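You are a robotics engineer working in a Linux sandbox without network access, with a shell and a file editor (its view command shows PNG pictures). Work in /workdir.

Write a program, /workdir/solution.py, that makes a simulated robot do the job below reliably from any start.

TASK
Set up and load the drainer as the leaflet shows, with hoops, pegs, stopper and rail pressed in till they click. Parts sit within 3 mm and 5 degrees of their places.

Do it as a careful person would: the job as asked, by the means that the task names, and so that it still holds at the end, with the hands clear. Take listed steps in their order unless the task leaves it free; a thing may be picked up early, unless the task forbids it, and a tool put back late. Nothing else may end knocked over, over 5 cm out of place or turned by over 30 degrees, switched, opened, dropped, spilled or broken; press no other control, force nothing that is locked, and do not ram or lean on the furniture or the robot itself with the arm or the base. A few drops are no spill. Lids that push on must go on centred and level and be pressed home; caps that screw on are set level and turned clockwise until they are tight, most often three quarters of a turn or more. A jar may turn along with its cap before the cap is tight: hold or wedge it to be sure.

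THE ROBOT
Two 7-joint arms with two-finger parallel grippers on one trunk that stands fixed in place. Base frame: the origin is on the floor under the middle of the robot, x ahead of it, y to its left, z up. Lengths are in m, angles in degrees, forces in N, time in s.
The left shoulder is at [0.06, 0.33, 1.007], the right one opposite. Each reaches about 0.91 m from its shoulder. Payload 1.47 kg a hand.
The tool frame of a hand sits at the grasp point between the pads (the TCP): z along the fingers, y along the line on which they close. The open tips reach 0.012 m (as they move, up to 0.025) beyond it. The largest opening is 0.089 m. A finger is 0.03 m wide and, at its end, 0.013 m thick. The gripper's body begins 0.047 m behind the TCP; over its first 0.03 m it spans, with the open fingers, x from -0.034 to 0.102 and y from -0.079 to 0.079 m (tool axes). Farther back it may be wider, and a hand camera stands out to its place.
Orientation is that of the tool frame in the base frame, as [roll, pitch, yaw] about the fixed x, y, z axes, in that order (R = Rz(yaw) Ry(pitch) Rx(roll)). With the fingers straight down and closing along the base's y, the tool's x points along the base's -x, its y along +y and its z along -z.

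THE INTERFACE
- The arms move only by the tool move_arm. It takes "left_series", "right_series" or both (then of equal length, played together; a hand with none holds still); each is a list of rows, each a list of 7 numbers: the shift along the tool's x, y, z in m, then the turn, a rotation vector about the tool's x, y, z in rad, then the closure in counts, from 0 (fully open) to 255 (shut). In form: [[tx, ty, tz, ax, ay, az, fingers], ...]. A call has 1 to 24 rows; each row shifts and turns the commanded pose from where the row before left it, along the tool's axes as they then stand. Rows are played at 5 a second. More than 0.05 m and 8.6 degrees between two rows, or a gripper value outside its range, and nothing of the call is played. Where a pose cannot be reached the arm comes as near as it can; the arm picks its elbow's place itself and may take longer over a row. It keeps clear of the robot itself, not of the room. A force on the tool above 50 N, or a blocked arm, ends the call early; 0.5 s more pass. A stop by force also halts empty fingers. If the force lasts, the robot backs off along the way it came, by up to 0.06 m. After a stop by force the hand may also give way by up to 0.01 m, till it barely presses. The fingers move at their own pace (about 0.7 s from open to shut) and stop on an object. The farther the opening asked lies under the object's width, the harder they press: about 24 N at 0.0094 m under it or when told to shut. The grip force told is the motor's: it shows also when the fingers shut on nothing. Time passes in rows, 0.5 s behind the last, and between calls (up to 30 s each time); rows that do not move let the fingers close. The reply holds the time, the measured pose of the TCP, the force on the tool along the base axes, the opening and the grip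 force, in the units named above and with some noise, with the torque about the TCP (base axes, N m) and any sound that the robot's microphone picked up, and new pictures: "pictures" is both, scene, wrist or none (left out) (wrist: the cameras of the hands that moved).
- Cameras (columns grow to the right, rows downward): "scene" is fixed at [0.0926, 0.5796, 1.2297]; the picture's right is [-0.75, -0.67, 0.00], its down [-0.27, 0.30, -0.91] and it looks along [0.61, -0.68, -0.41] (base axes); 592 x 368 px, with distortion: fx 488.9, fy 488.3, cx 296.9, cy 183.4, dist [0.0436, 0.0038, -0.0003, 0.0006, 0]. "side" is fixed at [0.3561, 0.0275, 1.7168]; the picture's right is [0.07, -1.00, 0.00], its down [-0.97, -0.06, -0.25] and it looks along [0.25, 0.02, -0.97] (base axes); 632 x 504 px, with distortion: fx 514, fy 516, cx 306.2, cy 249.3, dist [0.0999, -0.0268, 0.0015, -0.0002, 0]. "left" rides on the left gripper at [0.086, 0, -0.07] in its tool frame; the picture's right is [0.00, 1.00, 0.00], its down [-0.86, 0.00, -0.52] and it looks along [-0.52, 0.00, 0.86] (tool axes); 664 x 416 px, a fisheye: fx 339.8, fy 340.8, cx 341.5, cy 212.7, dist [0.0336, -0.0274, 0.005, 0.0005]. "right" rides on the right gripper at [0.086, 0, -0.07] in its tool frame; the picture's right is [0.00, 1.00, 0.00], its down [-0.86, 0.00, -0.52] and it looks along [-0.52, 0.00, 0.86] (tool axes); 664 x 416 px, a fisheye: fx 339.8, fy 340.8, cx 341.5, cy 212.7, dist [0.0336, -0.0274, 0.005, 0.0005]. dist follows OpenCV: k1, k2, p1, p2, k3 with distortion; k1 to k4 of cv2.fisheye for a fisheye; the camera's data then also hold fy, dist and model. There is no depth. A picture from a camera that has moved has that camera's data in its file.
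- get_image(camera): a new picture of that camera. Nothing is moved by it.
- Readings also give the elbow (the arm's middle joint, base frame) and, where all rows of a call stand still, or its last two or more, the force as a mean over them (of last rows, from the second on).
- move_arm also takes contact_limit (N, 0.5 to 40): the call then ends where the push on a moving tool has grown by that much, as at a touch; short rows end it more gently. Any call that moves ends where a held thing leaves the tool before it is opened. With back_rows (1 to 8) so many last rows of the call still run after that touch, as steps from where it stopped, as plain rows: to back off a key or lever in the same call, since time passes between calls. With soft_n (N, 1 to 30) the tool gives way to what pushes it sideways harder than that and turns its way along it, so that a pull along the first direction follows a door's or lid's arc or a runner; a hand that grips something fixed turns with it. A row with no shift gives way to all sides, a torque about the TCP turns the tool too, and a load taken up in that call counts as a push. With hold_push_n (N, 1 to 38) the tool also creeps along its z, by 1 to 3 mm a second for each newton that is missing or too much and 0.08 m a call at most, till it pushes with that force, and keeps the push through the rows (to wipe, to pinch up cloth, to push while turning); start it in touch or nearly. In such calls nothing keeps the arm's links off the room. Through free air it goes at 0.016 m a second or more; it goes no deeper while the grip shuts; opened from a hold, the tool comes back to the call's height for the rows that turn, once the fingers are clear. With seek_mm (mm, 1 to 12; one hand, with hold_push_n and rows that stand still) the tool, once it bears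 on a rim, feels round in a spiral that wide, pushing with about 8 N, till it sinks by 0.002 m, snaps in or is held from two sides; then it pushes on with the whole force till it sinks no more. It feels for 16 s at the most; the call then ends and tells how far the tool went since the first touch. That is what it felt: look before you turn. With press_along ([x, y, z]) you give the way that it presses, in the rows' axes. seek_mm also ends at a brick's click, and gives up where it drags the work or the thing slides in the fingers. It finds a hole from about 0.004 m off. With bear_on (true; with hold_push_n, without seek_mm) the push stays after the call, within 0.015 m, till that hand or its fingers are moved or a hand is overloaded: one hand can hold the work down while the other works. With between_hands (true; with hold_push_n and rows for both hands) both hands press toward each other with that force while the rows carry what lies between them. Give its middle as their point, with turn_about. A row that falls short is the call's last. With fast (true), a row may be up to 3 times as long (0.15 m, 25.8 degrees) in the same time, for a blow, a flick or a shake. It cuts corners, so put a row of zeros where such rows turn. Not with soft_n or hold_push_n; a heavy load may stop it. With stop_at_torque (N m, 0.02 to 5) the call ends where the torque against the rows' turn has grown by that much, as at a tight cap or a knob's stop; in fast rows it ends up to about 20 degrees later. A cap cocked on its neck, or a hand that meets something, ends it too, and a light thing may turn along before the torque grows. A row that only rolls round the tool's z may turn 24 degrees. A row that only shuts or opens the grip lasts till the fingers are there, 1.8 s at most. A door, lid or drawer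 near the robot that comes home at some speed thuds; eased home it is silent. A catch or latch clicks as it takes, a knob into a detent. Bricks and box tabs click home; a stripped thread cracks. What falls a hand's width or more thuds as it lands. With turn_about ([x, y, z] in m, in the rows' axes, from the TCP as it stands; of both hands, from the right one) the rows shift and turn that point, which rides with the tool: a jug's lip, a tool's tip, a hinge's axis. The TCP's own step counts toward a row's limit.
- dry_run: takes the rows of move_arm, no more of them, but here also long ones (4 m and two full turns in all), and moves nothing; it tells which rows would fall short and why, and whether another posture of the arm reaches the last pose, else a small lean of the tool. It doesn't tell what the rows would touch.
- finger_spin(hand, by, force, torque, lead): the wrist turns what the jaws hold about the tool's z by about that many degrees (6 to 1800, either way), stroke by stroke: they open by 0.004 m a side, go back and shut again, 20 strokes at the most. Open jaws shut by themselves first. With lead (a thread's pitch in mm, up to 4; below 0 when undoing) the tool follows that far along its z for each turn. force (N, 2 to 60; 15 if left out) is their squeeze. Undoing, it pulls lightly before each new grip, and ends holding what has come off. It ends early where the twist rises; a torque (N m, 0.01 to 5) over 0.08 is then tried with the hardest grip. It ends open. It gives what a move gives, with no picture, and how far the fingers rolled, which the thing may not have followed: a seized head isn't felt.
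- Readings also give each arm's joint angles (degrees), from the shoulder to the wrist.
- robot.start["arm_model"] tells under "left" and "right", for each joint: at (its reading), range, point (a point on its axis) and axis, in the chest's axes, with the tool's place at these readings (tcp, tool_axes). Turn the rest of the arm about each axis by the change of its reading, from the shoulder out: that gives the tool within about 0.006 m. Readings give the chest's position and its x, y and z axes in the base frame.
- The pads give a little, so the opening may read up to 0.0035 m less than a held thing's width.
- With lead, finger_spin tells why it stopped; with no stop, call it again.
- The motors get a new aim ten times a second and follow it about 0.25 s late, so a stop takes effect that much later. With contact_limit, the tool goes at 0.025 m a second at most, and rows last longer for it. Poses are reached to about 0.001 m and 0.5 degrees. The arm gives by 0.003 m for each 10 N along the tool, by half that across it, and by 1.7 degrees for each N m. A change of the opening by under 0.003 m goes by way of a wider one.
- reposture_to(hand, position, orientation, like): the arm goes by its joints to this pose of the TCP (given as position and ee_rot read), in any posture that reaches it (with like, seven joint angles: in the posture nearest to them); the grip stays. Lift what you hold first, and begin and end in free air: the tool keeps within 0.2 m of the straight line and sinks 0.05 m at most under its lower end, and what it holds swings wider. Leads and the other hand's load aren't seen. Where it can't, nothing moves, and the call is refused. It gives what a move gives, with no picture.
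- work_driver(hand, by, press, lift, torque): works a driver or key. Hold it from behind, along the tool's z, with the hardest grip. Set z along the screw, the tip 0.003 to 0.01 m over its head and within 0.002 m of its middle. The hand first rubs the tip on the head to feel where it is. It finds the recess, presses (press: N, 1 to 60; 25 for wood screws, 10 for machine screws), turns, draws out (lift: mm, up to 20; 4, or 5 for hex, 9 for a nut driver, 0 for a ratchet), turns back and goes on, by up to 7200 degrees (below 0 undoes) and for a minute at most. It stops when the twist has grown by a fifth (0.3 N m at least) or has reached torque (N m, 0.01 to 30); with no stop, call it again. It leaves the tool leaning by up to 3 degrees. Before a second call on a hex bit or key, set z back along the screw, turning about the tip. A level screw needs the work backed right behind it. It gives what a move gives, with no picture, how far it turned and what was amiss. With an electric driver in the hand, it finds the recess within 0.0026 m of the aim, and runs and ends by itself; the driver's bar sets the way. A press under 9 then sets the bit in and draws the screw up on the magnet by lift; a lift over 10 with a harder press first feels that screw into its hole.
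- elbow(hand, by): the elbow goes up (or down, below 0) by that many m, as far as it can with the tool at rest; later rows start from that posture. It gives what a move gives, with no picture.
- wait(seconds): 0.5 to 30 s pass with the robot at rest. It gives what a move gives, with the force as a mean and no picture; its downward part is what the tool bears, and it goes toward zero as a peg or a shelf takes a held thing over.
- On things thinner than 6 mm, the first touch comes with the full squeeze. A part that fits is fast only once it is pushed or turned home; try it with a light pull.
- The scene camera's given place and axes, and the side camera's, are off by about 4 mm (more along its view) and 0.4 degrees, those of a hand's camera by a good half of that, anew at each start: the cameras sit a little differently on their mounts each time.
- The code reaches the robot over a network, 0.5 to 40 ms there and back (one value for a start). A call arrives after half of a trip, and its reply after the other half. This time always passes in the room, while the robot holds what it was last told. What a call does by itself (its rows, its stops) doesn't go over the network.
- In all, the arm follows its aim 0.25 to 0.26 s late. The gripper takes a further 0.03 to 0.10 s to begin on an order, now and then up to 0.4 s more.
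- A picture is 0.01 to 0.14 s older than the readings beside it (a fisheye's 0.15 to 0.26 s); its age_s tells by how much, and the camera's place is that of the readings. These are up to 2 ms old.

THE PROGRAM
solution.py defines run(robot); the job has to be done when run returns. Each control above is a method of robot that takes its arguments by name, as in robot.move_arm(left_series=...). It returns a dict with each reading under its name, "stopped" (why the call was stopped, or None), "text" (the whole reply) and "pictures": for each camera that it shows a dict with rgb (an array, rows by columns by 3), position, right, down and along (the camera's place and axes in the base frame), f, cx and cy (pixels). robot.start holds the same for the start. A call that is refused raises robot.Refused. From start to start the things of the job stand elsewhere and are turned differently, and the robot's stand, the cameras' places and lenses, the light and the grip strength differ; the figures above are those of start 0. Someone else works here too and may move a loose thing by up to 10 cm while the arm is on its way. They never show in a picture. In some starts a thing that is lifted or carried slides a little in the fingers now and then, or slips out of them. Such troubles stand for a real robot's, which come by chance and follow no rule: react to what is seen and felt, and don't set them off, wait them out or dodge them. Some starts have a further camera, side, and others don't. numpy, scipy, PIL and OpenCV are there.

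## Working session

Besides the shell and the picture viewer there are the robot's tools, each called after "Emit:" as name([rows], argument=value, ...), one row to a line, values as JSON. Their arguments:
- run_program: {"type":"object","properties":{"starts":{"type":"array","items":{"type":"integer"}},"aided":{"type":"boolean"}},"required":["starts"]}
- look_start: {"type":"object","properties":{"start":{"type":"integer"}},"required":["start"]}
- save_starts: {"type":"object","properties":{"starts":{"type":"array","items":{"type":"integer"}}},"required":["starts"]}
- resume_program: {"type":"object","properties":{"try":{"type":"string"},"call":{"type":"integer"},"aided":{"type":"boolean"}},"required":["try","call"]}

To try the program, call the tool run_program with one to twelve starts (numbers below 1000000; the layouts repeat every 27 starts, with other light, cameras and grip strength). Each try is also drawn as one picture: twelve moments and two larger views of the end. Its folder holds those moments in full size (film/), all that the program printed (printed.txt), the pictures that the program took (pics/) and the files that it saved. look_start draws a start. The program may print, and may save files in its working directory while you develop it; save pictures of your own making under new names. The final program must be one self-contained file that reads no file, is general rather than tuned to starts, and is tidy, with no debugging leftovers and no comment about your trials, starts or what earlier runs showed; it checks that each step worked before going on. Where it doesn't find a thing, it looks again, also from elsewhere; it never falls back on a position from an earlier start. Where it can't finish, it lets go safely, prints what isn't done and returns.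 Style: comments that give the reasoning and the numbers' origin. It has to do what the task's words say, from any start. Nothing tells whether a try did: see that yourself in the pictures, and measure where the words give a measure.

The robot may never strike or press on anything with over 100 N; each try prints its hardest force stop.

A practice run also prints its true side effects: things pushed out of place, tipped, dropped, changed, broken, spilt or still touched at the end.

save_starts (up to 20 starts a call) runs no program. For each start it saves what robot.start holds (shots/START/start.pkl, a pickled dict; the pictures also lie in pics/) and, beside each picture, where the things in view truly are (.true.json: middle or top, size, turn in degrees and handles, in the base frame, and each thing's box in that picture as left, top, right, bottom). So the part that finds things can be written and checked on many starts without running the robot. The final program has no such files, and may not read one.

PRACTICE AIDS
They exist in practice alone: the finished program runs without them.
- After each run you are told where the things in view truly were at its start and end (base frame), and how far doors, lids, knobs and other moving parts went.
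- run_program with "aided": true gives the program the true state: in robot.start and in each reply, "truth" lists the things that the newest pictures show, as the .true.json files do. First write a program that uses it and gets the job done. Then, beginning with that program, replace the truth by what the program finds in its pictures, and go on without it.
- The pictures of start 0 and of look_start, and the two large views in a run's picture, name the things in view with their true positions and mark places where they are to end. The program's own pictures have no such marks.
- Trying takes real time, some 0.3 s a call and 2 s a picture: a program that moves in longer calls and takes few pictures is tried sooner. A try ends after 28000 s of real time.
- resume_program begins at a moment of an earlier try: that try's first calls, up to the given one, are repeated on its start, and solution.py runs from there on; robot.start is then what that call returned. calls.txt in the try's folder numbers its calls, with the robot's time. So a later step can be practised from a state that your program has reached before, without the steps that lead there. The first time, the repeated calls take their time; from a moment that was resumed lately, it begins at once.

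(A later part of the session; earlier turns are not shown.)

```bash
cd /workdir; cat src/4_arm.py; cat dbg.py
```

```text
# ---------------------------------------------------------------- the arms

class Trouble(Exception):
    """A step went wrong in a way that a new look and a new try may mend."""


class Arm:
    """One arm: its readings, its kinematics and its moves."""

    # Elbow up, with the wrist bent down, to either side, or up.
    SEEDS = np.radians([(0, 15, 0, 100, q5, q6, 0) for q5, q6 in ((0, 50), (-80, 50), (80, 50), (0, -45))])
    # The arm as balls: from the elbow to the wrist, then wrist, body, camera and fingers.
    FOREARM = np.linspace(0, 1, 5)[:, None]
    HAND = np.array([(0, 0, -0.17), (0, 0.04, -0.08), (0, -0.04, -0.08), (0.08, 0, -0.085),
                     (0, 0.03, -0.01), (0, -0.03, -0.01)])
    RADII = np.array([0.085, 0.075, 0.07, 0.07, 0.075, 0.06, 0.06, 0.06, 0.04, 0.045, 0.045])

    def __init__(self, robot, side, listen):
        start, model = robot.start, robot.start["arm_model"][side]
        chest = pose(np.transpose(start["chest axes"]), start["chest position"])
        self.robot, self.side, self.listen = robot, side, listen
        self.pivots, self.axes = apply(chest, np.array(model["point"])), unit(model["axis"]) @ chest[:3, :3].T
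        self.zero, self.limits = np.radians(model["at"]), np.radians(model["range"])
        self.tool = chest @ pose(spin(spin_of(np.transpose(model["tool_axes"]))), model["tcp"])
        self.load = self.hold = None        # the thing in the hand, and its pose in the tool frame
        self.closure = self.troubles = 0     # troubles: how often a step has failed with this load
        self.pose = None
        self.read(start)
        self.aim = self.pose                # the commanded pose, which the rows shift and turn
        self.lens = start["pictures"][side]
        camera = np.column_stack([self.lens[axis] for axis in ("right", "down", "along")])
        self.mount = inverse(self.pose) @ pose(spin(spin_of(camera)), self.lens["position"])

    def read(self, reply):
        def reading(name):
            return np.array(reply[f"{self.side}_{name}"], float)

        now = pose(Rotation.from_euler("xyz", reading("ee_rot"), degrees=True).as_matrix(), reading("position"))
        self.trail, self.pose = np.array([now if self.pose is None else self.pose, now]), now
        self.joints, self.width = np.radians(reading("joint angles")), float(reading("gripper_width"))
        if self.load:
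            self.load.pose = self.pose @ self.hold

    @property
    def shape(self):
        return hand_shape(round(self.width / MM))

    def forward(self, joints):
        """For a stack of postures: the tool's pose and each joint's pivot and axis."""
        turns = spin((joints - self.zero)[..., None] * self.axes)
        links = pose(turns, self.pivots - np.einsum("...ij,...j->...i", turns, self.pivots))
        for i in range(1, 7):
            links[..., i, :, :] = links[..., i - 1, :, :] @ links[..., i, :, :]
        pivots, axes = (np.einsum("...ij,...j->...i", links[..., :3, :3], v) for v in (self.pivots, self.axes))
        return links[..., 6, :, :] @ self.tool, pivots + links[..., :3, 3], axes

    def solve(self, goals, joints, rounds, ease=0.0):
        """Damped least squares, as the robot follows rows; ease draws the elbow upright.

        Gives the joints and whether they reach the goals. 0.3 m weighs turns against shifts.
        """
        for _ in range(rounds):
            tools, pivots, axes = self.forward(joints)
            miss = np.concatenate([(goals - tools)[..., :3, 3], 0.3 * spin_of(goals @ inverse(tools))], -1)
            slopes = np.concatenate([np.cross(axes, tools[..., None, :3, 3] - pivots), 0.3 * axes], -1)
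            drift = -ease * joints * (0, 0, 1, 0, 0.15, 0, 0)
            wanted = miss - np.einsum("...i,...ij->...j", drift, slopes)
            gram = np.swapaxes(slopes, -1, -2) @ slopes + 1e-4 * np.eye(6)
            change = drift + (slopes @ np.linalg.solve(gram, wanted[..., None]))[..., 0]
            joints = joints + change / np.maximum(1, np.abs(change).max(-1, keepdims=True) / 0.5)
        return joints, np.linalg.norm(miss, axis=-1) < 2 * MM

    def strain(self, joints):
        """What a posture costs: joints near their ends, the elbow swung out or nearly straight."""
        spare = np.degrees(np.minimum(joints - self.limits[:, 0], self.limits[:, 1] - joints))
        degrees = np.degrees(joints)
        cost = (2 * np.sum(np.maximum(1 - spare / 45, 0) ** 2, -1) + (degrees[..., 2] / 70) ** 2
                + (degrees[..., 4] / 150) ** 2 + np.maximum((70 - degrees[..., 3]) / 25, 0) ** 2)
        # The arm is at full stretch with the elbow at 28 degrees. Plans are made with
        # an empty hand and keep a reserve, which may be used up once the load is taken.
        reserve = 0 if self.load else 4
        return np.where((spare.min(-1) > 3 + reserve) & (degrees[..., 3] > 34 + reserve), cost, np.inf)

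    def postures(self, goals):
        """For each goal a posture from each seed, and its strain (infinite if out of reach)."""
        flat = goals.reshape(-1, 4, 4)
        joints = np.zeros((len(flat), len(self.SEEDS), 7))
        strain = np.full(joints.shape[:2], np.inf)
        # The wrist is 0.25 m behind the TCP and gets no farther than 0.74 m from the shoulder.
        within = np.linalg.norm(flat[:, :3, 3] - 0.25 * flat[:, :3, 2] - self.pivots[0], axis=1) < 0.74
        chosen = np.flatnonzero(within & (flat[:, 2, 2] < 0.1))
        if len(chosen):
            _, first, copies = np.unique(flat[chosen].reshape(-1, 16).round(2), axis=0,
                                         return_index=True, return_inverse=True)
            found, reached = self.solve(flat[chosen[first], None], np.tile(self.SEEDS, (len(first), 1, 1)), 22, 0.3)
            found = (found + np.pi) % (2 * np.pi) - np.pi
            joints[chosen] = found[copies.ravel()]
            strain[chosen] = np.where(reached, self.strain(found), np.inf)[copies.ravel()]
        return joints.reshape(goals.shape[:-2] + joints.shape[1:]), strain.reshape(goals.shape[:-2] + (-1,))

    def track(self, path, joints):
        """The postures that the arm will take along a path, as far as it can keep to it."""
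        track = []
        for goal in path:
            joints, reached = self.solve(goal, joints, 4)
            # The robot slows down for a joint that has far to go; 25 to 30 degrees in a row is a wrist flip.
            flips = track and np.degrees(np.abs(joints - track[-1])).max() > (30 if self.load else 25)
            if not reached or flips or np.isinf(self.strain(joints)):
                break
            track.append(joints)
        return np.array(track)

    def follow(self, path, joints):
        """The postures along a path, or None if the arm cannot keep to all of it."""
        track = self.track(path, joints)
        return track if len(track) == len(path) else None

    def balls(self, joints):
        tools, pivots, _ = self.forward(np.atleast_2d(joints))
        forearm = pivots[:, None, 3] + self.FOREARM * (pivots[:, None, 4] - pivots[:, None, 3])
        return np.concatenate([forearm, apply(tools, self.HAND)], 1)

    def distance_to(self, other, joints):
        """How near this arm comes, in any of the postures, to the other arm and what they hold."""
        mine, theirs = self.balls(joints), other.balls(other.joints)[0]
        least = (np.linalg.norm(mine[:, :, None] - theirs, axis=-1) - self.RADII[:, None] - self.RADII).min()
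        if self.load:
            middles = apply(self.forward(np.atleast_2d(joints))[0] @ self.hold, self.load.shape.middle)
            least = min(least, (np.linalg.norm(middles - theirs, axis=-1) - self.RADII).min() - self.load.shape.radius)
        if other.load:
            least = min(least, (np.linalg.norm(mine - other.load.middle, axis=-1) - self.RADII).min()
                        - other.load.shape.radius)
        return least

    def command(self, rows, **options):
        """Play rows of six numbers; tells whether the arm was stopped."""
        reply = self.robot.move_arm(**{self.side + "_series": [[*row, self.closure] for row in rows.tolist()]}, **options)
        aim = functools.reduce(np.matmul, pose(spin(rows[:, 3:]), rows[:, :3]), self.aim)
        self.heed(reply, None if reply["stopped"] or "hold_push_n" in options else aim)
        return bool(reply["stopped"])

    def heed(self, reply, aim):
        """Take in the reply to a move. If the move fell short, the robot goes on from where the tool is."""
        self.read(reply)
        self.listen(reply)
        self.aim = self.pose if aim is None or apart(aim, self.pose)[0] > 5 * MM else aim
        if self.load and self.has_lost_it():
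            raise Trouble(f"the {self.load.kind.name} has left the {self.side} hand")

    def has_lost_it(self):
        return self.width < self.gripped - min(5 * MM, self.gripped / 2)

    def play(self, path, **options):
        """Move through the poses, a row for each; tells whether the arm was stopped on the way."""
        path = np.concatenate([[self.aim], *map(functools.partial(line, step=0.049, turn=8.5), [self.aim, *path], path)])
        steps = inverse(path[:-1]) @ path[1:]
        rows = np.column_stack([steps[:, :3, 3], spin_of(steps)])
        return any(self.command(rows[i:i + 24], **options) for i in range(0, len(rows), 24))

    def move(self, path):
        """Follow a path through free air."""
        # Half a degree of error at the start of a long way puts its end 5 mm off; much more is a hindrance.
        if self.play(path) or apart(self.pose, path[-1])[0] > 15 * MM:
            raise Trouble(f"the {self.side} arm did not get where it was sent")

    def feel(self, goal, force=3.0):
        """Move straight to a pose, slowly; tells whether a touch ended the move."""
        return self.play(line(self.aim, goal, 5 * MM, 2), contact_limit=force)

    def steady(self, goal, gauge):
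        """Work the tool onto a pose; tells whether it touched something.

        The columns of gauge are three directions, each divided by the miss that is allowed along it.
        The joints stick and slip, which scatters the tool by about 0.5 mm round
        its aim. Making up for all of a miss would add to that, so only half is.
        """
        for _ in range(6):
            if np.linalg.norm((goal - self.pose)[:3, 3] @ gauge) < 1 and apart(self.pose, goal)[1] < 0.4:
                break
            self.aim = between(self.aim, self.pose, 0.5)
            if self.feel(goal):
                return True
        return False

    def jaws(self, opening):
        """Set the opening; the counts are evenly spread over the 89 mm."""
        closure = max(round(255 * (1 - opening / 0.0889)), 0)
        if closure != self.closure:
            self.closure = closure
            self.command(np.zeros((2, 6)))

    def take(self, thing, hold):
        self.load, self.hold, self.gripped, self.troubles = thing, hold, self.width, 0
        thing.pose = self.pose @ hold
        self.taken_from = thing.middle

    def let_go(self, opening):
        self.load = None
        self.jaws(opening)

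    def reposture(self, goal, joints):
        """Go to a pose by the joints; tells whether the robot found a way."""
        orientation = Rotation.from_matrix(goal[:3, :3]).as_euler("xyz", degrees=True)
        try:
            reply = self.robot.reposture_to(hand=self.side, position=goal[:3, 3].tolist(),
                                            orientation=orientation.tolist(), like=np.degrees(joints).tolist())
        except self.robot.Refused:
            return False
        self.heed(reply, goal)
        return True


# ======== development harness (not part of the final program)
import pickle, time, traceback, os
np.set_printoptions(precision=2, suppress=True, linewidth=220)
LOG = open('log.txt', 'w', buffering=1)
def log(*a): print(*a, file=LOG)
KINDS = {k.name: k for k in (TRAY, PARTS_BOARD, SURROUNDINGS, HOOPS, PEGS, STOPPERS, RAILS, CUPS, DIVIDERS, SAUCERS, GLASSES)}
TRUE = {'drainer base': 'base', 'saucer hoop': 'hoop', 'orange peg': 'peg', 'black drain stopper': 'stopper', 'steel rail': 'rail',
        'hooked cutlery cup': 'cup', 'cup divider': 'divider', 'saucer': 'saucer', 'amber tea glass': 'glass'}
class Enough(Exception): pass
class Spy:
    def __init__(s, robot):
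        s.r, s.start, s.Refused, s.n, s.t, s.truth, s.last = robot, robot.start, robot.Refused, 0, 0, None, None
    def __getattr__(s, name):
        def call(**kw):
            s.n += 1
            if s.t > LIMIT: raise Enough()
            try: r = getattr(s.r, name)(**kw)
            except s.Refused as e:
                log('  #%d %s REFUSED %s' % (s.n, name, e)); raise
            s.t = r.get('time_s', s.t); s.last = r
            if r.get('pictures'): s.truth = r.get('truth')
            h = kw.get('hand') or ('left' if 'left_series' in kw else 'right')
            opt = {k: (np.round(v, 2).tolist()) for k, v in kw.items() if k in ('contact_limit', 'hold_push_n', 'seek_mm', 'soft_n')}
            e = ''
            if name == 'move_arm' and not r['stopped']:
                rows = np.array(kw[h + '_series']); A = functools.reduce(np.matmul, pose(spin(rows[:, 3:6]), rows[:, :3]), JOB[0].arms[h == 'right'].aim)
                e = 'e%s' % ((r[h + '_position'] - A[:3, 3]) * 1e3).round(1)
            stop = r['stopped'] or ''
            if 'changed by as much' in stop: stop = 'TOUCH' + stop.split()[3]
            log('  #%d t%.0f %s n%d %s p%s %s F%s w%.1f %s %s' % (s.n, s.t, h[0] + ('' if name == 'move_arm' else ' ' + name), len(kw.get(h + '_series', ())), ' '.join(k[0] + str(v) for k, v in opt.items()), (np.array(r[h + '_position']) * 1e3).round(1), e,
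                np.array(r[h + '_contact_force']).round().astype(int), r[h + '_gripper_width'] * 1e3, stop[:110], ' '.join(l for l in r['text'].splitlines() if l.startswith(('heard', 'note', 'seek')))))
            return r
        return call
def err(job, thing):
    T = [t for t in (job.robot.truth or []) if TRUE.get(t['name']) == thing.kind.name]
    if not T: return ''
    t = min(T, key=lambda t: np.linalg.norm(thing.middle - t['centre']))
    return 'err%s tilt %.1f/%s' % (((thing.middle - t['centre']) * 1e3).round(1), angle_between(thing.pose[:3, 2], EZ), t.get('tilt', 0))
def state(job):
    ix = lambda t: job.things.index(t) if t in job.things else None
    return dict(n=job.robot.n, things=[(t.kind.name, t.pose) for t in job.things], room=[t.pose for t in job.room],
                holders=[(ix(a), ix(b)) for a, b in job.holders.items()], parts=[ix(s.part) for s in job.steps], fast=[ix(t) for t in job.fast], shaken=[ix(t) for t in job.shaken],
                arms=[dict(mount=a.mount, closure=a.closure, load=ix(a.load), hold=a.hold, gripped=getattr(a, 'gripped', 0), pose=a.pose, aim=a.aim, joints=a.joints, width=a.width) for a in job.arms])
def restore(job, S):
    job.things = [Thing(KINDS[k], p) for k, p in S['things']]; job.room = [Thing(SURROUNDINGS, p) for p in S['room']]
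    get = lambda i: None if i is None else job.things[i]
    job.board = (job.all_of(PARTS_BOARD) or [None])[0]; job.holders = {get(a): get(b) for a, b in S['holders'] if a is not None and b is not None}
    for s, i in zip(job.steps, S['parts']): s.part = get(i)
    job.fast = {get(i) for i in S.get('fast', [i for i in S['parts'] if i is not None and get(i).kind in CLICKING])}; job.shaken = {get(i) for i in S.get('shaken', [])}
    for a, d in zip(job.arms, S['arms']): a.__dict__.update(d); a.load = get(d['load'])
def wrap(cls, name, before=None, after=None):
    old = getattr(cls, name)
    def new(s, *a, **k):
        if before: before(s, *a)
        t0 = time.process_time(); r = old(s, *a, **k)
        if after: after(s, r, time.process_time() - t0, *a)
        return r
    setattr(cls, name, new)
def _look(job, views, dt, *arms):
    pickle.dump(dict(state=state(job), truth=job.robot.truth, views=[(v.arm.side, cv2.imencode('.png', job.robot.last['pictures'][v.arm.side]['rgb'])[1]) for v in views]),
                open('look%03d.pkl' % job.robot.n, 'wb'))
wrap(Mover, 'look', after=_look)
def _conf(job, r, dt, thing, views, guesses):
    if views and job.robot.n > 0 and thing in job.things:
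        F = traces([thing], views, job.things)
        log('      %s %s match %.2f tint %.2f n%s moved %s %.1fdeg %s cpu %.1f' % ('fit' if r else 'NOFIT', thing.kind.name, match(F), tint(thing, views, job.things), [round(f.weight.sum()) for f in F], ((thing.middle - apply(guesses[0][0], thing.shape.middle)) * 1e3).round(1), apart(guesses[0][0], thing.pose)[1], err(job, thing), dt))
wrap(Finder, 'confirm', after=_conf)
_fit = fit
def fit(doubts, views, scene, window=10, arms=()):
    first = {t: t.middle for t in doubts}; R = {t: t.pose for t in doubts}; found = _fit(doubts, views, scene, window, arms)
    if arms:
        for t in doubts: log('      fit %s w%d match %.2f n%s moved %s %.1fdeg %s' % (t.kind.name, window, match(found), [round(f.weight.sum()) for f in found], ((t.middle - first[t]) * 1e3).round(1), apart(R[t], t.pose)[1], err(JOB[0], t)))
    return found
VERBOSE, JOB = [True], [None]
def quiet(*a): VERBOSE[0] = False
def loud(job, r, dt, *a):
    VERBOSE[0] = True
    if isinstance(r, list):
        for t in r: log('   found', t.kind.name, (t.middle * 1e3).round(1), err(job, t), 'cpu %.1f' % dt)
        if not r: log('   no', a[0].name, 'cpu %.1f' % dt)
def _admit(job, r, dt, cands, views, count):
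    log('   admit', cands[0][1].kind.name if cands else '', np.sort([m for m, t in cands])[::-1][:5], *['%s %s' % ((t.middle * 1e3).round(1), err(job, t)) for t in r])
wrap(Finder, 'admit', after=_admit)
def _do(job, step):
    pickle.dump(state(job), open('state%03d.pkl' % job.robot.n, 'wb')); log('== step', job.steps.index(step), step.kind.name, 'call', job.robot.n, 't%.0f' % job.robot.t)
wrap(Job, 'do', _do)
wrap(Job, 'fetch', lambda job, thing, g: log('   fetch %s %s cost %.1f w%.0f+%.0f z%s x%s' % (thing.kind.name, g.arm.side, g.cost, g.width * 1e3, g.spare * 1e3, (thing.pose @ inverse(g.hold))[:3, 2], (thing.pose @ inverse(g.hold))[:3, 0])))
def _off(job, arm, step):
    goal, axes = job.goal_of(step); return ((arm.load.pose - arm.load.twin_of(goal))[:3, 3] @ axes * 1e3).round(1)
for _n in ('aim', 'land', 'sink'): wrap(Job, _n, after=lambda job, r, dt, arm, step, *a, _n=_n: log('   ' + _n, step.kind.name, r if _n != 'sink' else '', _off(job, arm, step)))
def _loc(job, r, dt, step, views):
    d, a = step.part.misfit(job.goal_of(step)[0]); log('   locate', step.kind.name, r, '%.1f mm %.1f deg' % (d * 1e3, a))
wrap(Job, 'locate', after=_loc)
wrap(Job, 'review', lambda job: log('== review'))
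wrap(Job, 'watch', after=lambda job, r, dt, arm, *a: log('   watch', (job.other(arm).pose @ job.other(arm).mount)[:3, 3] - arm.load.middle, 'cpu %.1f' % dt))
wrap(Mover, 'suspects', after=lambda job, r, dt: log('   suspects', [(t.kind.name, (t.middle * 1e3).round()) for t in r]))
wrap(Mover, 'plan', after=lambda job, r, dt, t, *a: dt > 4 and log('   plan', t.kind.name, r and round(r.cost, 1), 'cpu %.0f' % dt))
wrap(Job, 'press', after=lambda job, r, dt, *a: log('   press', r))
_print = print
def print(*a, **k):
    _print(*a, **k)
    if 'file' not in k: _print('>>', *a, file=LOG)
_run = run
_init = Job.__init__
def _new_init(job, robot):
    JOB[0] = job
    if RESUME:
        now = robot.start; robot.start = pickle.load(open(RESUME[0] + '/start.pkl', 'rb')); _init(job, robot)
        S = pickle.load(open(RESUME[0] + '/state%03d.pkl' % RESUME[1], 'rb')); restore(job, S); robot.n = S['n']
        for a, d in zip(job.arms, S['arms']): a.read(now); a.aim = d.get('aim', a.pose)
        job.survey = lambda: None
    else: _init(job, robot)
    only = ONLY
    if PER: only = PER[min(PER, key=lambda k: np.abs(np.array(k) - robot.start['left_position']).sum())]
    if only: job.steps[:] = [job.steps[i] for i in only]
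    pickle.dump(robot.start, open('start.pkl', 'wb'))
Job.__init__ = _new_init
def run(robot):
    try: _run(Spy(robot))
    except Enough: log('ENOUGH')
    except Exception:
        log(traceback.format_exc()); raise
    log('cpu %.0f' % time.process_time())
```

```bash
cd /workdir; cat src/2_models.py
```

```text
# ---------------------------------------------------------------- the parts
# All sizes are in mm and were measured on the parts. Each part's frame has its
# origin under its foot and z up, as it stands in the finished drainer.

FLOOR = 8                                   # the tray's floor and the seat of every socket
HOOP_SLOTS = [(-110, 0), (-80, 0), (-50, 0)]
PEG_SOCKETS = [(8, 35), (8, -35)]
DRAIN = (75, -52)
RAIL_SLOT = (117, 15)

BASE = Shape(
    [prism(rectangle(131.5, 71.5, corner=8.5), 0, FLOOR)]
    + wall(rectangle(135, 75, corner=12), rectangle(131.5, 71.5, corner=8.5), 0, 16)
    + [prism(rectangle(9.5, 28.5, *p), FLOOR, 20) for p in HOOP_SLOTS]
    + [box(-120, -40, 31 * s, 36 * s, FLOOR, 30) for s in (1, -1)]
    + [prism(circle(12, *p), FLOOR, 20) for p in PEG_SOCKETS]
    + [prism(circle(12, *DRAIN), FLOOR, 16), prism(rectangle(9.5, 53.5, *RAIL_SLOT), FLOOR, 20)],
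    [ring(rectangle(6.7, 25.7, *p), 20) for p in HOOP_SLOTS]
    + [ring(circle(7.7, *p), 20) for p in PEG_SOCKETS]
    + [ring(circle(6.6, *DRAIN), 16), ring(rectangle(6.7, 50.7, *RAIL_SLOT), 20)],
    spacing=4)

# The parts board, with z = 0 on its top. Its holders are things to keep off.
BOARD_HALF, BOARD_THICKNESS = (330, 140), 12
SAUCER_RACKS = (-196, -261)
HOLDERS = ([(9.5, 28.5, x, -94.5, 8) for x in (-110, -65, -20)]
           + [(9.5, 53.5, 185, 55, 8), (22, 5.2, 240, -85, 25)])
BOARD = Shape(
    [prism(rectangle(*BOARD_HALF), -BOARD_THICKNESS, 0)]
    + [prism(rectangle(*h[:4]), 0, h[4]) for h in HOLDERS]
    + [prism(circle(10.5, x, -94.5), 0, 8) for x in (30, 75)]
    + [box(x + 8 * s, x + 12 * s, 2, 118, 0, 65) for x in SAUCER_RACKS for s in (1, -1)],
    spacing=5)

# What surrounds the board, in its frame: the table, the leaflet that leans back
# behind it, the crate at one end and the kitchen things at the other.
ROOM = Shape([box(-900, 900, -160, 450, -60, -BOARD_THICKNESS),
              (ring(rectangle(215, 103, 0, 247), -BOARD_THICKNESS), ring(rectangle(215, 10, 0, 340), 258)),
              box(348, 750, -101, 290, -BOARD_THICKNESS, 40),
              box(-800, -345, -140, 170, -BOARD_THICKNESS, 60),
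              box(-800, -215, 170, 350, -BOARD_THICKNESS, 200)], spacing=15)

HOOP = Shape([box(-6, 6, -25, 25, 0, 17.5), box(-6, 6, -25, 25, 69, 78)]
             + [box(-6, 6, 18 * s, 25 * s, 17.5, 69) for s in (1, -1)],
             bevel=lambda x, y, z: 2 * ((abs(y) > 24) | (z < 1) | (z > 77)))
PEG = Shape([cone(7, 7, 0, 57), cone(7, 6.3, 57, 57.7)], spacing=2)
STOPPER = Shape([cone(6, 6, 0, 8), cone(8.8, 8.8, 8, 23.6)], spacing=1.5)
RAIL = Shape([box(-6, 6, -50, 50, 0, 15.7)]
             + [box(-2.5, 2.5, 42.4 * s, 48.4 * s, 15.7, 120) for s in (1, -1)]
             + [box(-2.5, 2.5, -42.4, 42.4, z, z + 10) for z in (41.7, 102)])
# The cup's hook is on its +x side; two pairs of ribs form the divider's groove.
CUP = Shape([box(-25.5, 14.5, -34, 34, 0, 3)]
            + [box(x, x + 3, -34, 34, 0, 85) for x in (-28.5, 14.5)]
            + [box(-28.5, 17.5, 34 * s, 37 * s, 0, 85) for s in (1, -1)]
            + [box(14.5, 28.5, -35, 35, 85, 88), box(25.5, 28.5, -35, 35, 72, 85)]
            + [box(x, x + 3.5, 2.4 * s, 5.2 * s, 3, 80) for x in (-25.5, 11) for s in (1, -1)],
            bevel=lambda x, y, z: 5 * ((abs(y) > 36) & (z > 0.1) & (z < 84.9)))
DIVIDER = Shape([box(-18.5, 18.5, -1.5, 1.5, 0, 84), box(-13.5, 13.5, -6, 6, 84, 99)])
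# The saucer's z is its axis and points to its hollow side.
SAUCER = Shape([cone(30, 60, 0, 9.5, 48), cone(60, 60, 9.5, 14, 48)],
               [ring(circle(60.1, sides=48), 9.5)], spacing=4)
GLASS = Shape([cone(28.3, 23.7, 0, 71.5, 36)])    # upside down, mouth at z = 0


def tip_reach(opening):
    """How far the finger tips stand beyond the TCP: the fingers swing on 60 mm links."""
    return np.sqrt(0.06 ** 2 - (opening / 2 - 0.007) ** 2) - 0.035


@functools.lru_cache(maxsize=None)
def hand_shape(opening_mm):
    """The gripper, its camera and the wrist, in the tool frame."""
    half, tip = opening_mm / 2, tip_reach(opening_mm * MM) / MM
    solids = [box(-34, 34, -52, 52, -155, -46), box(-57, -33, -18, 18, -122, -78),
              box(34, 80, -8, 8, -132, -88), box(73, 110, -17, 17, -106, -64), cone(40, 40, -250, -155, 8),
              box(-8, 8, -86, 86, -90, -70), (ring(rectangle(8, 86), -70), ring(rectangle(8, 76), -46))]
    for s in (1, -1):
        solids += [box(-15, 15, s * half, s * (half + 7), tip - 38, tip),
                   box(-12, 12, s * half, s * (half + 13), tip - 40, tip - 10),
                   (ring(rectangle(15, 17, 0, s * (half + 19)), tip - 66),
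                    ring(rectangle(15, 7, 0, s * (half + 11)), tip - 38))]
    return Shape(solids, spacing=0)


# Colours as log(red / green), log(blue / green) and log(brightness / the
# picture's median), each with its tolerance. Shade changes only the last.
COLOURS = {"teal": ((-0.65, -0.05, 0.0), (0.22, 0.15, 1.0)),
           "orange": ((0.52, -0.85, 0.3), (0.15, 0.22, 1.0)),
           "amber": ((0.38, -0.42, -0.2), (0.13, 0.17, 0.7)),
           "blue": ((-0.22, 0.40, -0.2), (0.18, 0.20, 1.0)),
           "black": ((0.03, -0.06, -1.15), (0.15, 0.15, 0.35)),
           "pale": ((0.02, -0.05, 0.65), (0.13, 0.13, 0.5)),
           "brown": ((0.13, -0.11, -0.2), (0.13, 0.13, 0.4))}


def lattice(xs, ys, zs):
    return np.array(list(itertools.product(xs, ys, zs)), float)


LEANS = sorted({s * a for s in (1, -1) for a in (0, 10, 20, 30, 45, 60, 70, 80, 90, 105, 120, 135, 150)})
ALL_ROUND = range(0, 180, 30)


def pinch(point, across, width, cost=0.0, toward=-EZ, leans=LEANS, turns=(0,)):
    """The grips that close on a point (mm) of a part, as (frame, width, cost).

    The hand may lean about the line on which it closes and have its camera on
    either side. It is best along `toward`, the way in which the part is pushed.
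    """
    return [(about(EZ, turn) @ pose(np.column_stack([np.cross(y, toward), y, toward]), np.array(point) * MM)
             @ about(EY, lean), width * MM, cost + (lean / 75) ** 2)
            for y in (across, -across) for lean in leans for turn in turns]


class Kind:
    """What the parts of one kind have in common.

    core: points inside the part (mm) that show its colour from every side.
    stances: the ways it can rest, as turns; the first is how it is laid out.
    twins: the turns about its z that leave it the same (more than two: it is round).
    """

    def __init__(self, name, shape, colour, core, stances=(np.eye(4),), twins=(0,), grips=()):
        self.name, self.shape, self.round = name, shape, len(twins) > 2
        self.colour, self.core = list(COLOURS).index(colour), np.asarray(core, float) * MM
        self.twins = np.array([about(EZ, angle) for angle in twins])
        self.stances = [self.resting(turn) for turn in stances]
        self.frames, self.widths, self.costs = (np.array([g[i] for g in grips]) for i in range(3))

    def resting(self, turn):
        """The pose with that turn in which its middle is over the origin and its lowest corner at z = 0."""
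        return shifted(turn, -apply(turn, self.shape.corners)[:, 2].min() * EZ
                       - apply(turn, self.shape.middle) * (1, 1, 0))

    def askew(self):
        """All the ways in which it may lean on other things, about 22 degrees apart."""
        span = 360 / len(self.twins)
        return [self.resting(about(EY, tilt) @ about(EZ, roll))
                for tilt in np.linspace(0, 180, 9)
                for roll in np.linspace(0, span, int(span * np.sin(np.radians(tilt)) / 25) + 1, endpoint=False)]


UPRIGHT, INVERTED, ROUND = np.eye(4), about(EX, 180), range(0, 360, 30)
TRAY = Kind("base", BASE, "pale", lattice((-25, 40, 95), (-20, 20, 55), (FLOOR,)))
PARTS_BOARD = Kind("board", BOARD, "brown", lattice((-300, -150, 150, 300), (-125, -40), (0,)))
SURROUNDINGS = Kind("room", ROOM, "pale", ())
HOOPS = Kind("hoop", HOOP, "teal",
             np.vstack([lattice((0,), (-21.5, 21.5), (12, 32, 52, 73)), lattice((0,), (-7, 7), (12, 73))]),
             (UPRIGHT, about(EY, 90), about(EX, 90)), (0, 180),
             pinch((0, 0, 72), EX, 12) + pinch((0, 0, 68), EY, 50, 0.5))
PEGS = Kind("peg", PEG, "orange", lattice((0,), (0,), (13, 23, 33, 43, 53)),
            (UPRIGHT, about(EY, 90)), ROUND, pinch((0, 0, 48), EY, 14, turns=ALL_ROUND))
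STOPPERS = Kind("stopper", STOPPER, "black", lattice((-4, 4), (-4, 4), (12, 20)),
                (UPRIGHT, about(EY, 90), INVERTED), ROUND, pinch((0, 0, 19), EY, 17.6, turns=ALL_ROUND))
RAILS = Kind("rail", RAIL, "teal", lattice((0,), (-44, -22, 0, 22, 44), (12,)),
             (UPRIGHT, about(EY, 91.5)), (0, 180),
             pinch((0, 0, 107), EX, 5) + pinch((0, 45.4, 78), EY, 6, 2) + pinch((0, -45.4, 78), EY, 6, 2))
CUPS = Kind("cup", CUP, "pale", lattice((-24, 13), (-32, 0, 32), (40, 80)),
            (UPRIGHT, about(EY, -90), about(EX, 90), about(EX, -90), about(EY, 80), INVERTED),
            grips=pinch((0, 0, 79), EX, 57) + pinch((-5.5, 0, 73), EY, 74, 0.6)
            + pinch((-5.5, 35.5, 77), EY, 3, 1.5) + pinch((-5.5, -35.5, 77), EY, 3, 1.5))
# The divider lies flat and must end upright. Held at a slant, by the corners of the pads, it spares the wrist
# half of that turn; held square, the pads must keep beyond the plate, which is wider than the head.
DIVIDERS = Kind("divider", DIVIDER, "teal",
                np.vstack([lattice((-13, 13), (0,), (6, 30, 54, 78)), lattice((-8, 8), (0,), (92,))]),
                (about(EX, 87), about(EY, 90)), (0, 180),
                [grip for y, z, lean in ((8.9, 89.2, 45), (6.5, 90, 60), (0, 101.5, 80), (0, 101.5, 85))
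                 for grip in pinch((0, y, z), EX, 27, toward=about(EX, -lean)[:3, :3] @ -EZ, leans=(0,), turns=(0, 180))]
                + pinch((0, 0, 92), EX, 27, leans=(-20, 0, 20)) + pinch((0, 0, 92), EY, 12, 0.3)
                + [grip for z in (45, 62) for grip in pinch((0, 0, z), EX, 37, 0.3, turns=(0, 180), leans=(70, 78, 87, 96))]
                + pinch((8, 0, 62), EY, 3, 0.5) + pinch((-8, 0, 62), EY, 3, 0.5))
# A saucer lines up with the pads, so they must lie on its wall, which slopes by 18 degrees.
SAUCERS = Kind("saucer", SAUCER, "blue", ring(circle(60, sides=24), 12),
               (about(EY, 90), UPRIGHT, INVERTED), range(0, 360, 15),
               pinch((51, 0, 9), unit((-9.5, 0, 30)), 4.7, toward=unit((-30, 0, -9.5)),
                     leans=(0,), turns=range(0, 360, 15)))
GLASSES = Kind("glass", GLASS, "amber", lattice((-10, 10), (-10, 10), (30, 66)),
               (UPRIGHT, about(EY, 86.3), INVERTED), range(0, 360, 15),
               pinch((0, 0, 65), EY, 49, leans=(-60, -45, -30, -20, -10, 0, 10, 20, 30, 45, 60), turns=range(0, 180, 15)))
CLICKING = (HOOPS, PEGS, STOPPERS, RAILS)


class Thing:
    """One thing in the room, as the program believes it to be."""

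    def __init__(self, kind, place):
        self.kind, self.shape, self.pose = kind, kind.shape, place
        self.outlined = None

    def outline(self):
        """Its edge samples in the base frame, and the box round them."""
        if self.outlined is None or self.outlined[0] is not self.pose:
            points = apply(self.pose, self.shape.points)
            self.outlined = self.pose, points, points.min(0) - 2 * MM, points.max(0) + 2 * MM
        return self.outlined[1:]

    @property
    def middle(self):
        return apply(self.pose, self.shape.middle)

    def twin_of(self, goal):
        """Of the poses in which the thing looks as it would at the goal, the one nearest its own."""
        if self.kind.round:
            return pose(spin(swing(self.pose[:3, 2], goal[:3, 2])) @ self.pose[:3, :3], goal[:3, 3])
        return min(goal @ self.kind.twins, key=lambda twin: apart(self.pose, twin)[1])

    def misfit(self, goal):
        """How far its middle is from where the goal has it, and by how many degrees it is turned."""
        centre = at(*self.shape.middle)
        return apart(self.pose @ centre, self.twin_of(goal) @ centre)


def gaps(shape, places, things, far):
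    """For each of the poses, how near the shape comes to any of the things, up to `far`.

    Its corners are held against their faces, and their edges against its faces.
    """
    corners = apply(places, shape.corners)
    low, high = corners.min((0, 1)) - far, corners.max((0, 1)) + far
    least, edges = np.full(len(places), far), [np.zeros((0, 3))]
    for thing in things:
        points, bottom, top = thing.outline()
        if np.all((bottom < high) & (top > low)):
            least = np.minimum(least, thing.shape.nearest(apply(inverse(thing.pose) @ places, shape.corners), far))
            edges.append(points[inside(points, low, high)])
    return np.minimum(least, shape.nearest(apply(inverse(places), np.vstack(edges)), far))
```

```bash
cd /workdir; ls runs | tail -8; R=$(ls -d runs/036_start9*); ls $R | head -30; sed -n 300,400p $R/log.txt | cut -c1-200
```

```text
035_start10
035_start14
035_start17
035_start18
036_start12
036_start19
036_start22
036_start9
calls.txt
film
film.png
log.txt
look004.pkl
look006.pkl
look010.pkl
look012.pkl
look016.pkl
look018.pkl
look022.pkl
look024.pkl
look027.pkl
look037.pkl
look044.pkl
look049.pkl
look058.pkl
look066.pkl
look071.pkl
look080.pkl
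look090.pkl
look095.pkl
look105.pkl
look113.pkl
look116.pkl
look124.pkl
look132.pkl
look136.pkl
look148.pkl
look155.pkl
  #196 t412 r n5  p[ 710.6 -100.2  946.5] e[-1.1  0.7 -0.2] F[ 0  0 -1] w63.9  
  #197 t412 l n1  p[667.8  77.7 972.7] e[-0.3  0.6 -0.3] F[ 0 -1  0] w20.7  
      fit base match 0.82 tint 0.31 n[65, 102] moved [0.1 0.3 0. ] 0.1deg err[0.2 0.1 0.4] tilt 0.0/0 cpu 0.4
      fit rail match 0.72 tint 0.00 n[16, 23] moved [-0.1  0.3 -0.6] 0.5deg err[-0.1  0.1 -0.2] tilt 0.5/0 cpu 0.7
   locate rail True 0.0 mm 0.0 deg
      fit cup match 0.76 tint 0.39 n[37, 80] moved [ 1.   1.  -0.8] 1.0deg err[-0.9  0.2 -0.4] tilt 2.5/2 cpu 0.2
   locate cup True 1.3 mm 2.5 deg
== step 8 divider call 197 t412
   fetch divider left cost 2.4 w27+12 z[ 0.2  -0.41 -0.89] x[ 0.35 -0.82  0.46]
  #198 t420 r n24  p[ 474.6 -360.8 1030.4] e[ 0.7 -0.  -0.6] F[0 0 0] w63.9  
  #199 t422 r n7  p[ 420.4 -420.2 1050. ] e[ 0.4 -0.2  0. ] F[ 0 -1  0] w63.9  
  #200 t427 l n24  p[ 554.7 -113.1  850.4] e[-0.2 -0.6 -0.2] F[0 0 0] w20.7  
  #201 t428 l n1  p[ 555.  -112.8  850.5] e[ 0.1 -0.3 -0.1] F[0 1 0] w20.7  
  #202 t429 l n2  p[ 554.9 -112.8  850.5] e[-0.  -0.3 -0.1] F[ 0  1 -1] w38.9  
  #203 t430 l n1  p[ 554.9 -112.8  850.5] e[-0.  -0.3 -0.1] F[0 0 0] w38.9  
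      fit divider match 0.88 tint 0.87 n[26] moved [ 0.2 -0.2 -0.5] 0.4deg err[ 0.4 -0.1 -0.1] tilt 86.8/87 cpu 0.1
  #204 t433 l n10 c3.0 p[ 555.7 -112.5  806. ] e[0.8 0.5 0.6] F[1 0 0] w38.9  
  #205 t434 l n5 c3.0 p[ 559.3 -121.1  786.9] e[0.2 0.4 0.3] F[1 1 1] w38.9  
  #206 t435 l n1 c3.0 p[ 560.3 -123.2  783.3] e[ 0.4 -0.1  0.2] F[-1  1  0] w38.9  
  #207 t436 l n2  p[ 560.  -123.1  783.2] e[0.1 0.  0.1] F[0 1 0] w28.0  
  #208 t437 l n3  p[ 559.5 -123.1  794.8] e[-0.4  0.  -0.3] F[ 0  0 -1] w28.0  
  #209 t442 l n24  p[ 645.7 -101.  1015.3] e[-0.4 -0.7  0.5] F[ 0 -1 -1] w28.0  
  #210 t445 l n10  p[691.8 -88.6 991.4] e[-0.4 -0.4  1. ] F[0 0 0] w28.0  
  #211 t449 r n14  p[ 717.  -265.7 1029.8] e[0.8 2.2 0.5] F[0 2 0] w63.9  
   watch [ 0.05 -0.28  0.11] cpu 0.7
  #212 t450 l n1  p[692.  -88.  990.9] e[-0.2  0.2  0.5] F[0 0 0] w28.0  
      fit divider match 0.67 tint 0.45 n[37, 19] moved [-0.8  0.  -0.8] 1.6deg err[ 0.  -0.1 -1.5] tilt 2.7/2 cpu 0.8
      fit base match 0.79 tint 0.06 n[64] moved [-0.5  0.4  0. ] 0.0deg err[-0.5  0.3  0.4] tilt 0.0/0 cpu 0.3
      fit rail match 0.82 tint 0.47 n[2, 49] moved [ 0.   0.1 -0.6] 0.3deg err[ 0.  -0.  -0.2] tilt 0.2/0 cpu 0.1
   locate rail True 0.0 mm 0.0 deg
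      fit cup match 0.76 tint 0.36 n[19, 37] moved [ 1.5  1.6 -0.7] 0.1deg err[-0.4  0.9 -0.3] tilt 1.6/2 cpu 0.1
   locate cup True 1.8 mm 1.6 deg
  #213 t452 l n3 c3.0 p[692.5 -90.3 978. ] e[-0.   0.2  0. ] F[0 0 0] w28.0  
  #214 t453 l n2 c3.0 p[691.9 -90.6 973.2] e[-0.6  0.1  0.2] F[0 0 0] w28.0  
  #215 t454 l n1 c3.0 p[693.  -90.1 971. ] e[0.5 0.6 0. ] F[-1  1  0] w28.0  
  #216 t455 l n1 c3.0 p[692.  -90.7 971.4] e[-0.5 -0.   0.4] F[1 0 0] w28.0  
  #217 t455 l n1 c3.0 p[692.7 -90.6 971.5] e[0.2 0.1 0.5] F[ 0 -1 -1] w28.0  
   aim divider True [ 0.4  0.5 80.6]
  #218 t456 l n1 c2 p[692.5 -90.7 966.5]  F[0 0 1] w28.0 TOUCH1 heard: pop
   suspects [('rail', array([ 716., -122.,  820.]))]
   sink divider  [ 0.4  0.3 75.6]
  #219 t457 l n1  p[693.  -90.9 990.7] e[ 0.5 -0.2 -0.2] F[-1  0  0] w28.0  
  #220 t458 l n1  p[692.5 -88.3 991.3] e[ 0.5 -0.3  0.4] F[ 0  1 -1] w28.0  
>> divider: the divider has unclicked a part
== step 6 rail call 220 t458
  #221 t464 l n24  p[ 569.2 -118.7 1028.9] e[ 0.  -0.2 -0.2] F[1 0 0] w28.0  
  #222 t467 l n12  p[ 552.4 -122.6  809.7] e[0.9 0.3 0.6] F[0 0 0] w28.0  
  #223 t472 r n21  p[ 537.5 -271.8  854. ] e[-1.1  2.6  1.1] F[0 0 0] w63.9  
   watch [-0.12 -0.19  0.08] cpu 1.1
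  #224 t473 l n1  p[ 551.9 -122.7  809.1] e[0.4 0.2 0. ] F[0 1 0] w28.0  
      fit divider match 0.69 tint 0.89 n[37, 24] moved [-0.7  1.  -0.2] 0.7deg err[-0.1  0.2  0.3] tilt 86.5/86 cpu 0.7
  #225 t475 l n3 c3.0 p[ 551.2 -124.1  797.4] e[-0.8 -0.5  0.7] F[0 0 1] w28.0  
  #226 t476 l n1 c3.0 p[ 551.2 -124.2  797.7] e[-0.8 -0.6  1. ] F[1 0 0] w28.0  
  #227 t476 l n1 c3.0 p[ 552.1 -123.7  796.3] e[ 0.1 -0.1 -0.4] F[0 0 0] w28.0  
  #228 t477 l n1 c3.0 p[ 552.6 -123.6  796.4] e[ 0.6  0.  -0.3] F[0 0 0] w28.0  
  #229 t478 l n1 c3.0 p[ 552.6 -123.6  797.3] e[0.6 0.  0.6] F[ 1  0 -1] w28.0  
  #230 t479 l n1 c3.0 p[ 551.7 -124.   796.1] e[-0.3 -0.4 -0.6] F[0 0 0] w28.0  
  #231 t480 l n2 c3.0 p[ 551.4 -123.9  789.8] e[-0.6 -0.3  0.1] F[0 0 0] w28.0  
  #232 t482 l n11 c2.5 p[ 552.2 -124.1  783.8]  F[1 1 0] w28.0 TOUCH7 
  #233 t483 l n2  p[ 551.7 -123.8  783.9] e[-0.5  0.3  0.1] F[0 0 0] w34.9  
  #234 t484 l n5  p[ 545.4 -113.3  851.9] e[-0.9  0.9  0.5] F[0 0 0] w34.9  
== step 6 rail call 234 t484
  #235 t489 l n19  p[ 418.6  420.4 1050.8] e[-1.4  0.4  0.8] F[ 1  0 -1] w34.9  
  #236 t492 r n13  p[ 715.8 -181.7  863.9] e[-0.2  1.7  0.4] F[ 0  0 -1] w63.9  
  #237 t493 r n2  p[ 715.9 -181.8  864.1] e[-0.1  1.6  0.6] F[0 0 0] w0.0  
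  #238 t494 r n1  p[ 715.9 -181.8  864.1] e[-0.1  1.6  0.6] F[ 1 -1  0] w0.0  
      fit base match 0.72 tint 0.00 n[64] moved [-1.   1.5  0.1] 0.1deg err[-0.9  1.3  0.5] tilt 0.0/0 cpu 0.2
  #239 t498 r n15 c3.0 p[ 714.9 -145.6  802.4] e[-1.1  2.7 -0.3] F[ 0 -1 -1] w0.0  
  #240 t499 r n1 c3.0 p[ 715.8 -147.5  802.3] e[-0.2  0.8 -0.4] F[0 0 1] w0.0  
  #241 t499 r n1 c3.0 p[ 716.1 -148.   802.8] e[0.1 0.3 0.1] F[0 0 0] w0.0  
  #242 t500 r n1 c3.0 p[ 716.1 -148.1  802.8] e[0.1 0.2 0.1] F[0 1 0] w0.0  
  #243 t501 r n1 c3.0 p[ 714.9 -148.6  803. ] e[-1.1 -0.3  0.3] F[0 0 1] w0.0  
  #244 t502 r n1 c3.0 p[ 715.7 -148.2  802.7] e[-0.3  0.1  0. ] F[ 0 -1  0] w0.0  
  #245 t504 r n13 c18 p[ 717.2 -145.5  794.7]  F[ 0 -1  1] w0.0 TOUCH10 
  #246 t505 r n3  p[ 715.7 -149.6  802.8] e[-1.5  0.2 -0.9] F[ 0 -1  0] w0.0  
  #247 t506 r n1 c3.0 p[ 714.5 -148.5  802.8] e[-1.5 -0.2  0.1] F[0 0 1] w0.0  
  #248 t507 r n1 c3.0 p[ 715.1 -147.7  802.2] e[-0.9  0.6 -0.5] F[0 0 0] w0.0  
  #249 t508 r n1 c3.0 p[ 715.5 -149.1  802.1] e[-0.5 -0.8 -0.6] F[ 0 -1  0] w0.0  
  #250 t508 r n1 c3.0 p[ 716.1 -147.5  801.9] e[ 0.1  0.8 -0.8] F[ 0 -1  0] w0.0  
  #251 t510 r n1 c3.0 p[ 716.2 -147.3  802.8] e[0.2 1.  0.1] F[0 0 0] w0.0  
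  #252 t510 r n1 c3.0 p[ 716.3 -147.5  802.9] e[0.3 0.8 0.2] F[0 0 0] w0.0  
  #253 t513 r n13 c18 p[ 716.7 -145.2  795.1]  F[-1 -1  1] w0.0 TOUCH10 
  #254 t514 r n3  p[ 715.8 -149.6  803.5] e[-0.9 -0.2 -0.7] F[0 0 0] w0.0  
  #255 t515 r n1 c3.0 p[ 715.1 -148.   801.9] e[-0.9  0.3 -0.8] F[0 0 0] w0.0  
  #256 t516 r n1 c3.0 p[ 715.1 -148.4  802.1] e[-0.9 -0.1 -0.6] F[-1  0 -1] w0.0  
  #257 t516 r n1 c3.0 p[ 715.7 -148.1  802.2] e[-0.3  0.2 -0.5] F[0 0 0] w0.0  
  #258 t519 r n13 c18 p[ 716.9 -145.7  794.8]  F[-1 -1  1] w0.0 TOUCH10 heard: snap
   suspects [('rail', array([ 716., -122.,  820.]))]
  #259 t520 r n3  p[ 716.4 -149.4  802.7] e[-0.5  0.6 -1.1] F[-1  0  0] w0.0  
  #260 t521 r n4  p[ 714.8 -183.5  862.2] e[-1.2 -0.1 -1.3] F[0 1 0] w0.0  
== review
  #261 t529 r n20  p[673.6  45.4 907.9] e[ 1.  2. -0.] F[ 0  0 -1] w0.0  
  #262 t530 r n1  p[672.5  45.  906.7] e[-0.1  1.6 -1.2] F[ 0 -1  0] w0.0  
  #263 t536 r n18  p[ 418.2 -417.3 1050.3] e[-1.8  2.7  0.3] F[-1  1  0] w0.0  
  #264 t539 l reposture_to n0  p[ 464.3   71.6 1049.8]  F[0 0 0] w34.9  
  #265 t542 l n10  p[586.5  -6.6 864. ] e[ 0.1 -0.2 -1.7] F[ 0  0 -1] w34.9  
  #266 t542 l n1  p[586.5  -6.6 864.2] e[ 0.1 -0.2 -1.5] F[-1  0 -1] w34.9  
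  #267 t546 l n5  p[586.5  -6.6 864.2] e[0. 0. 0.] F[-1  0 -1] w34.9  
  #268 t547 l n1  p[586.5  -6.6 864.2] e[0. 0. 0.] F[1 0 0] w34.9  
      fit base match 0.74 tint 0.54 n[142, 137, 137] moved [0.3 0.2 0.8] 0.1deg err[ 0.4 -0.   1.2] tilt 0.0/0 cpu 1.1
      fit rail match 0.75 tint 0.00 n[17, 29, 29] moved [ 0.3  0.2 -0.6] 0.3deg err[ 0.3  0.  -0.2] tilt 0.2/0 cpu 0.9
```

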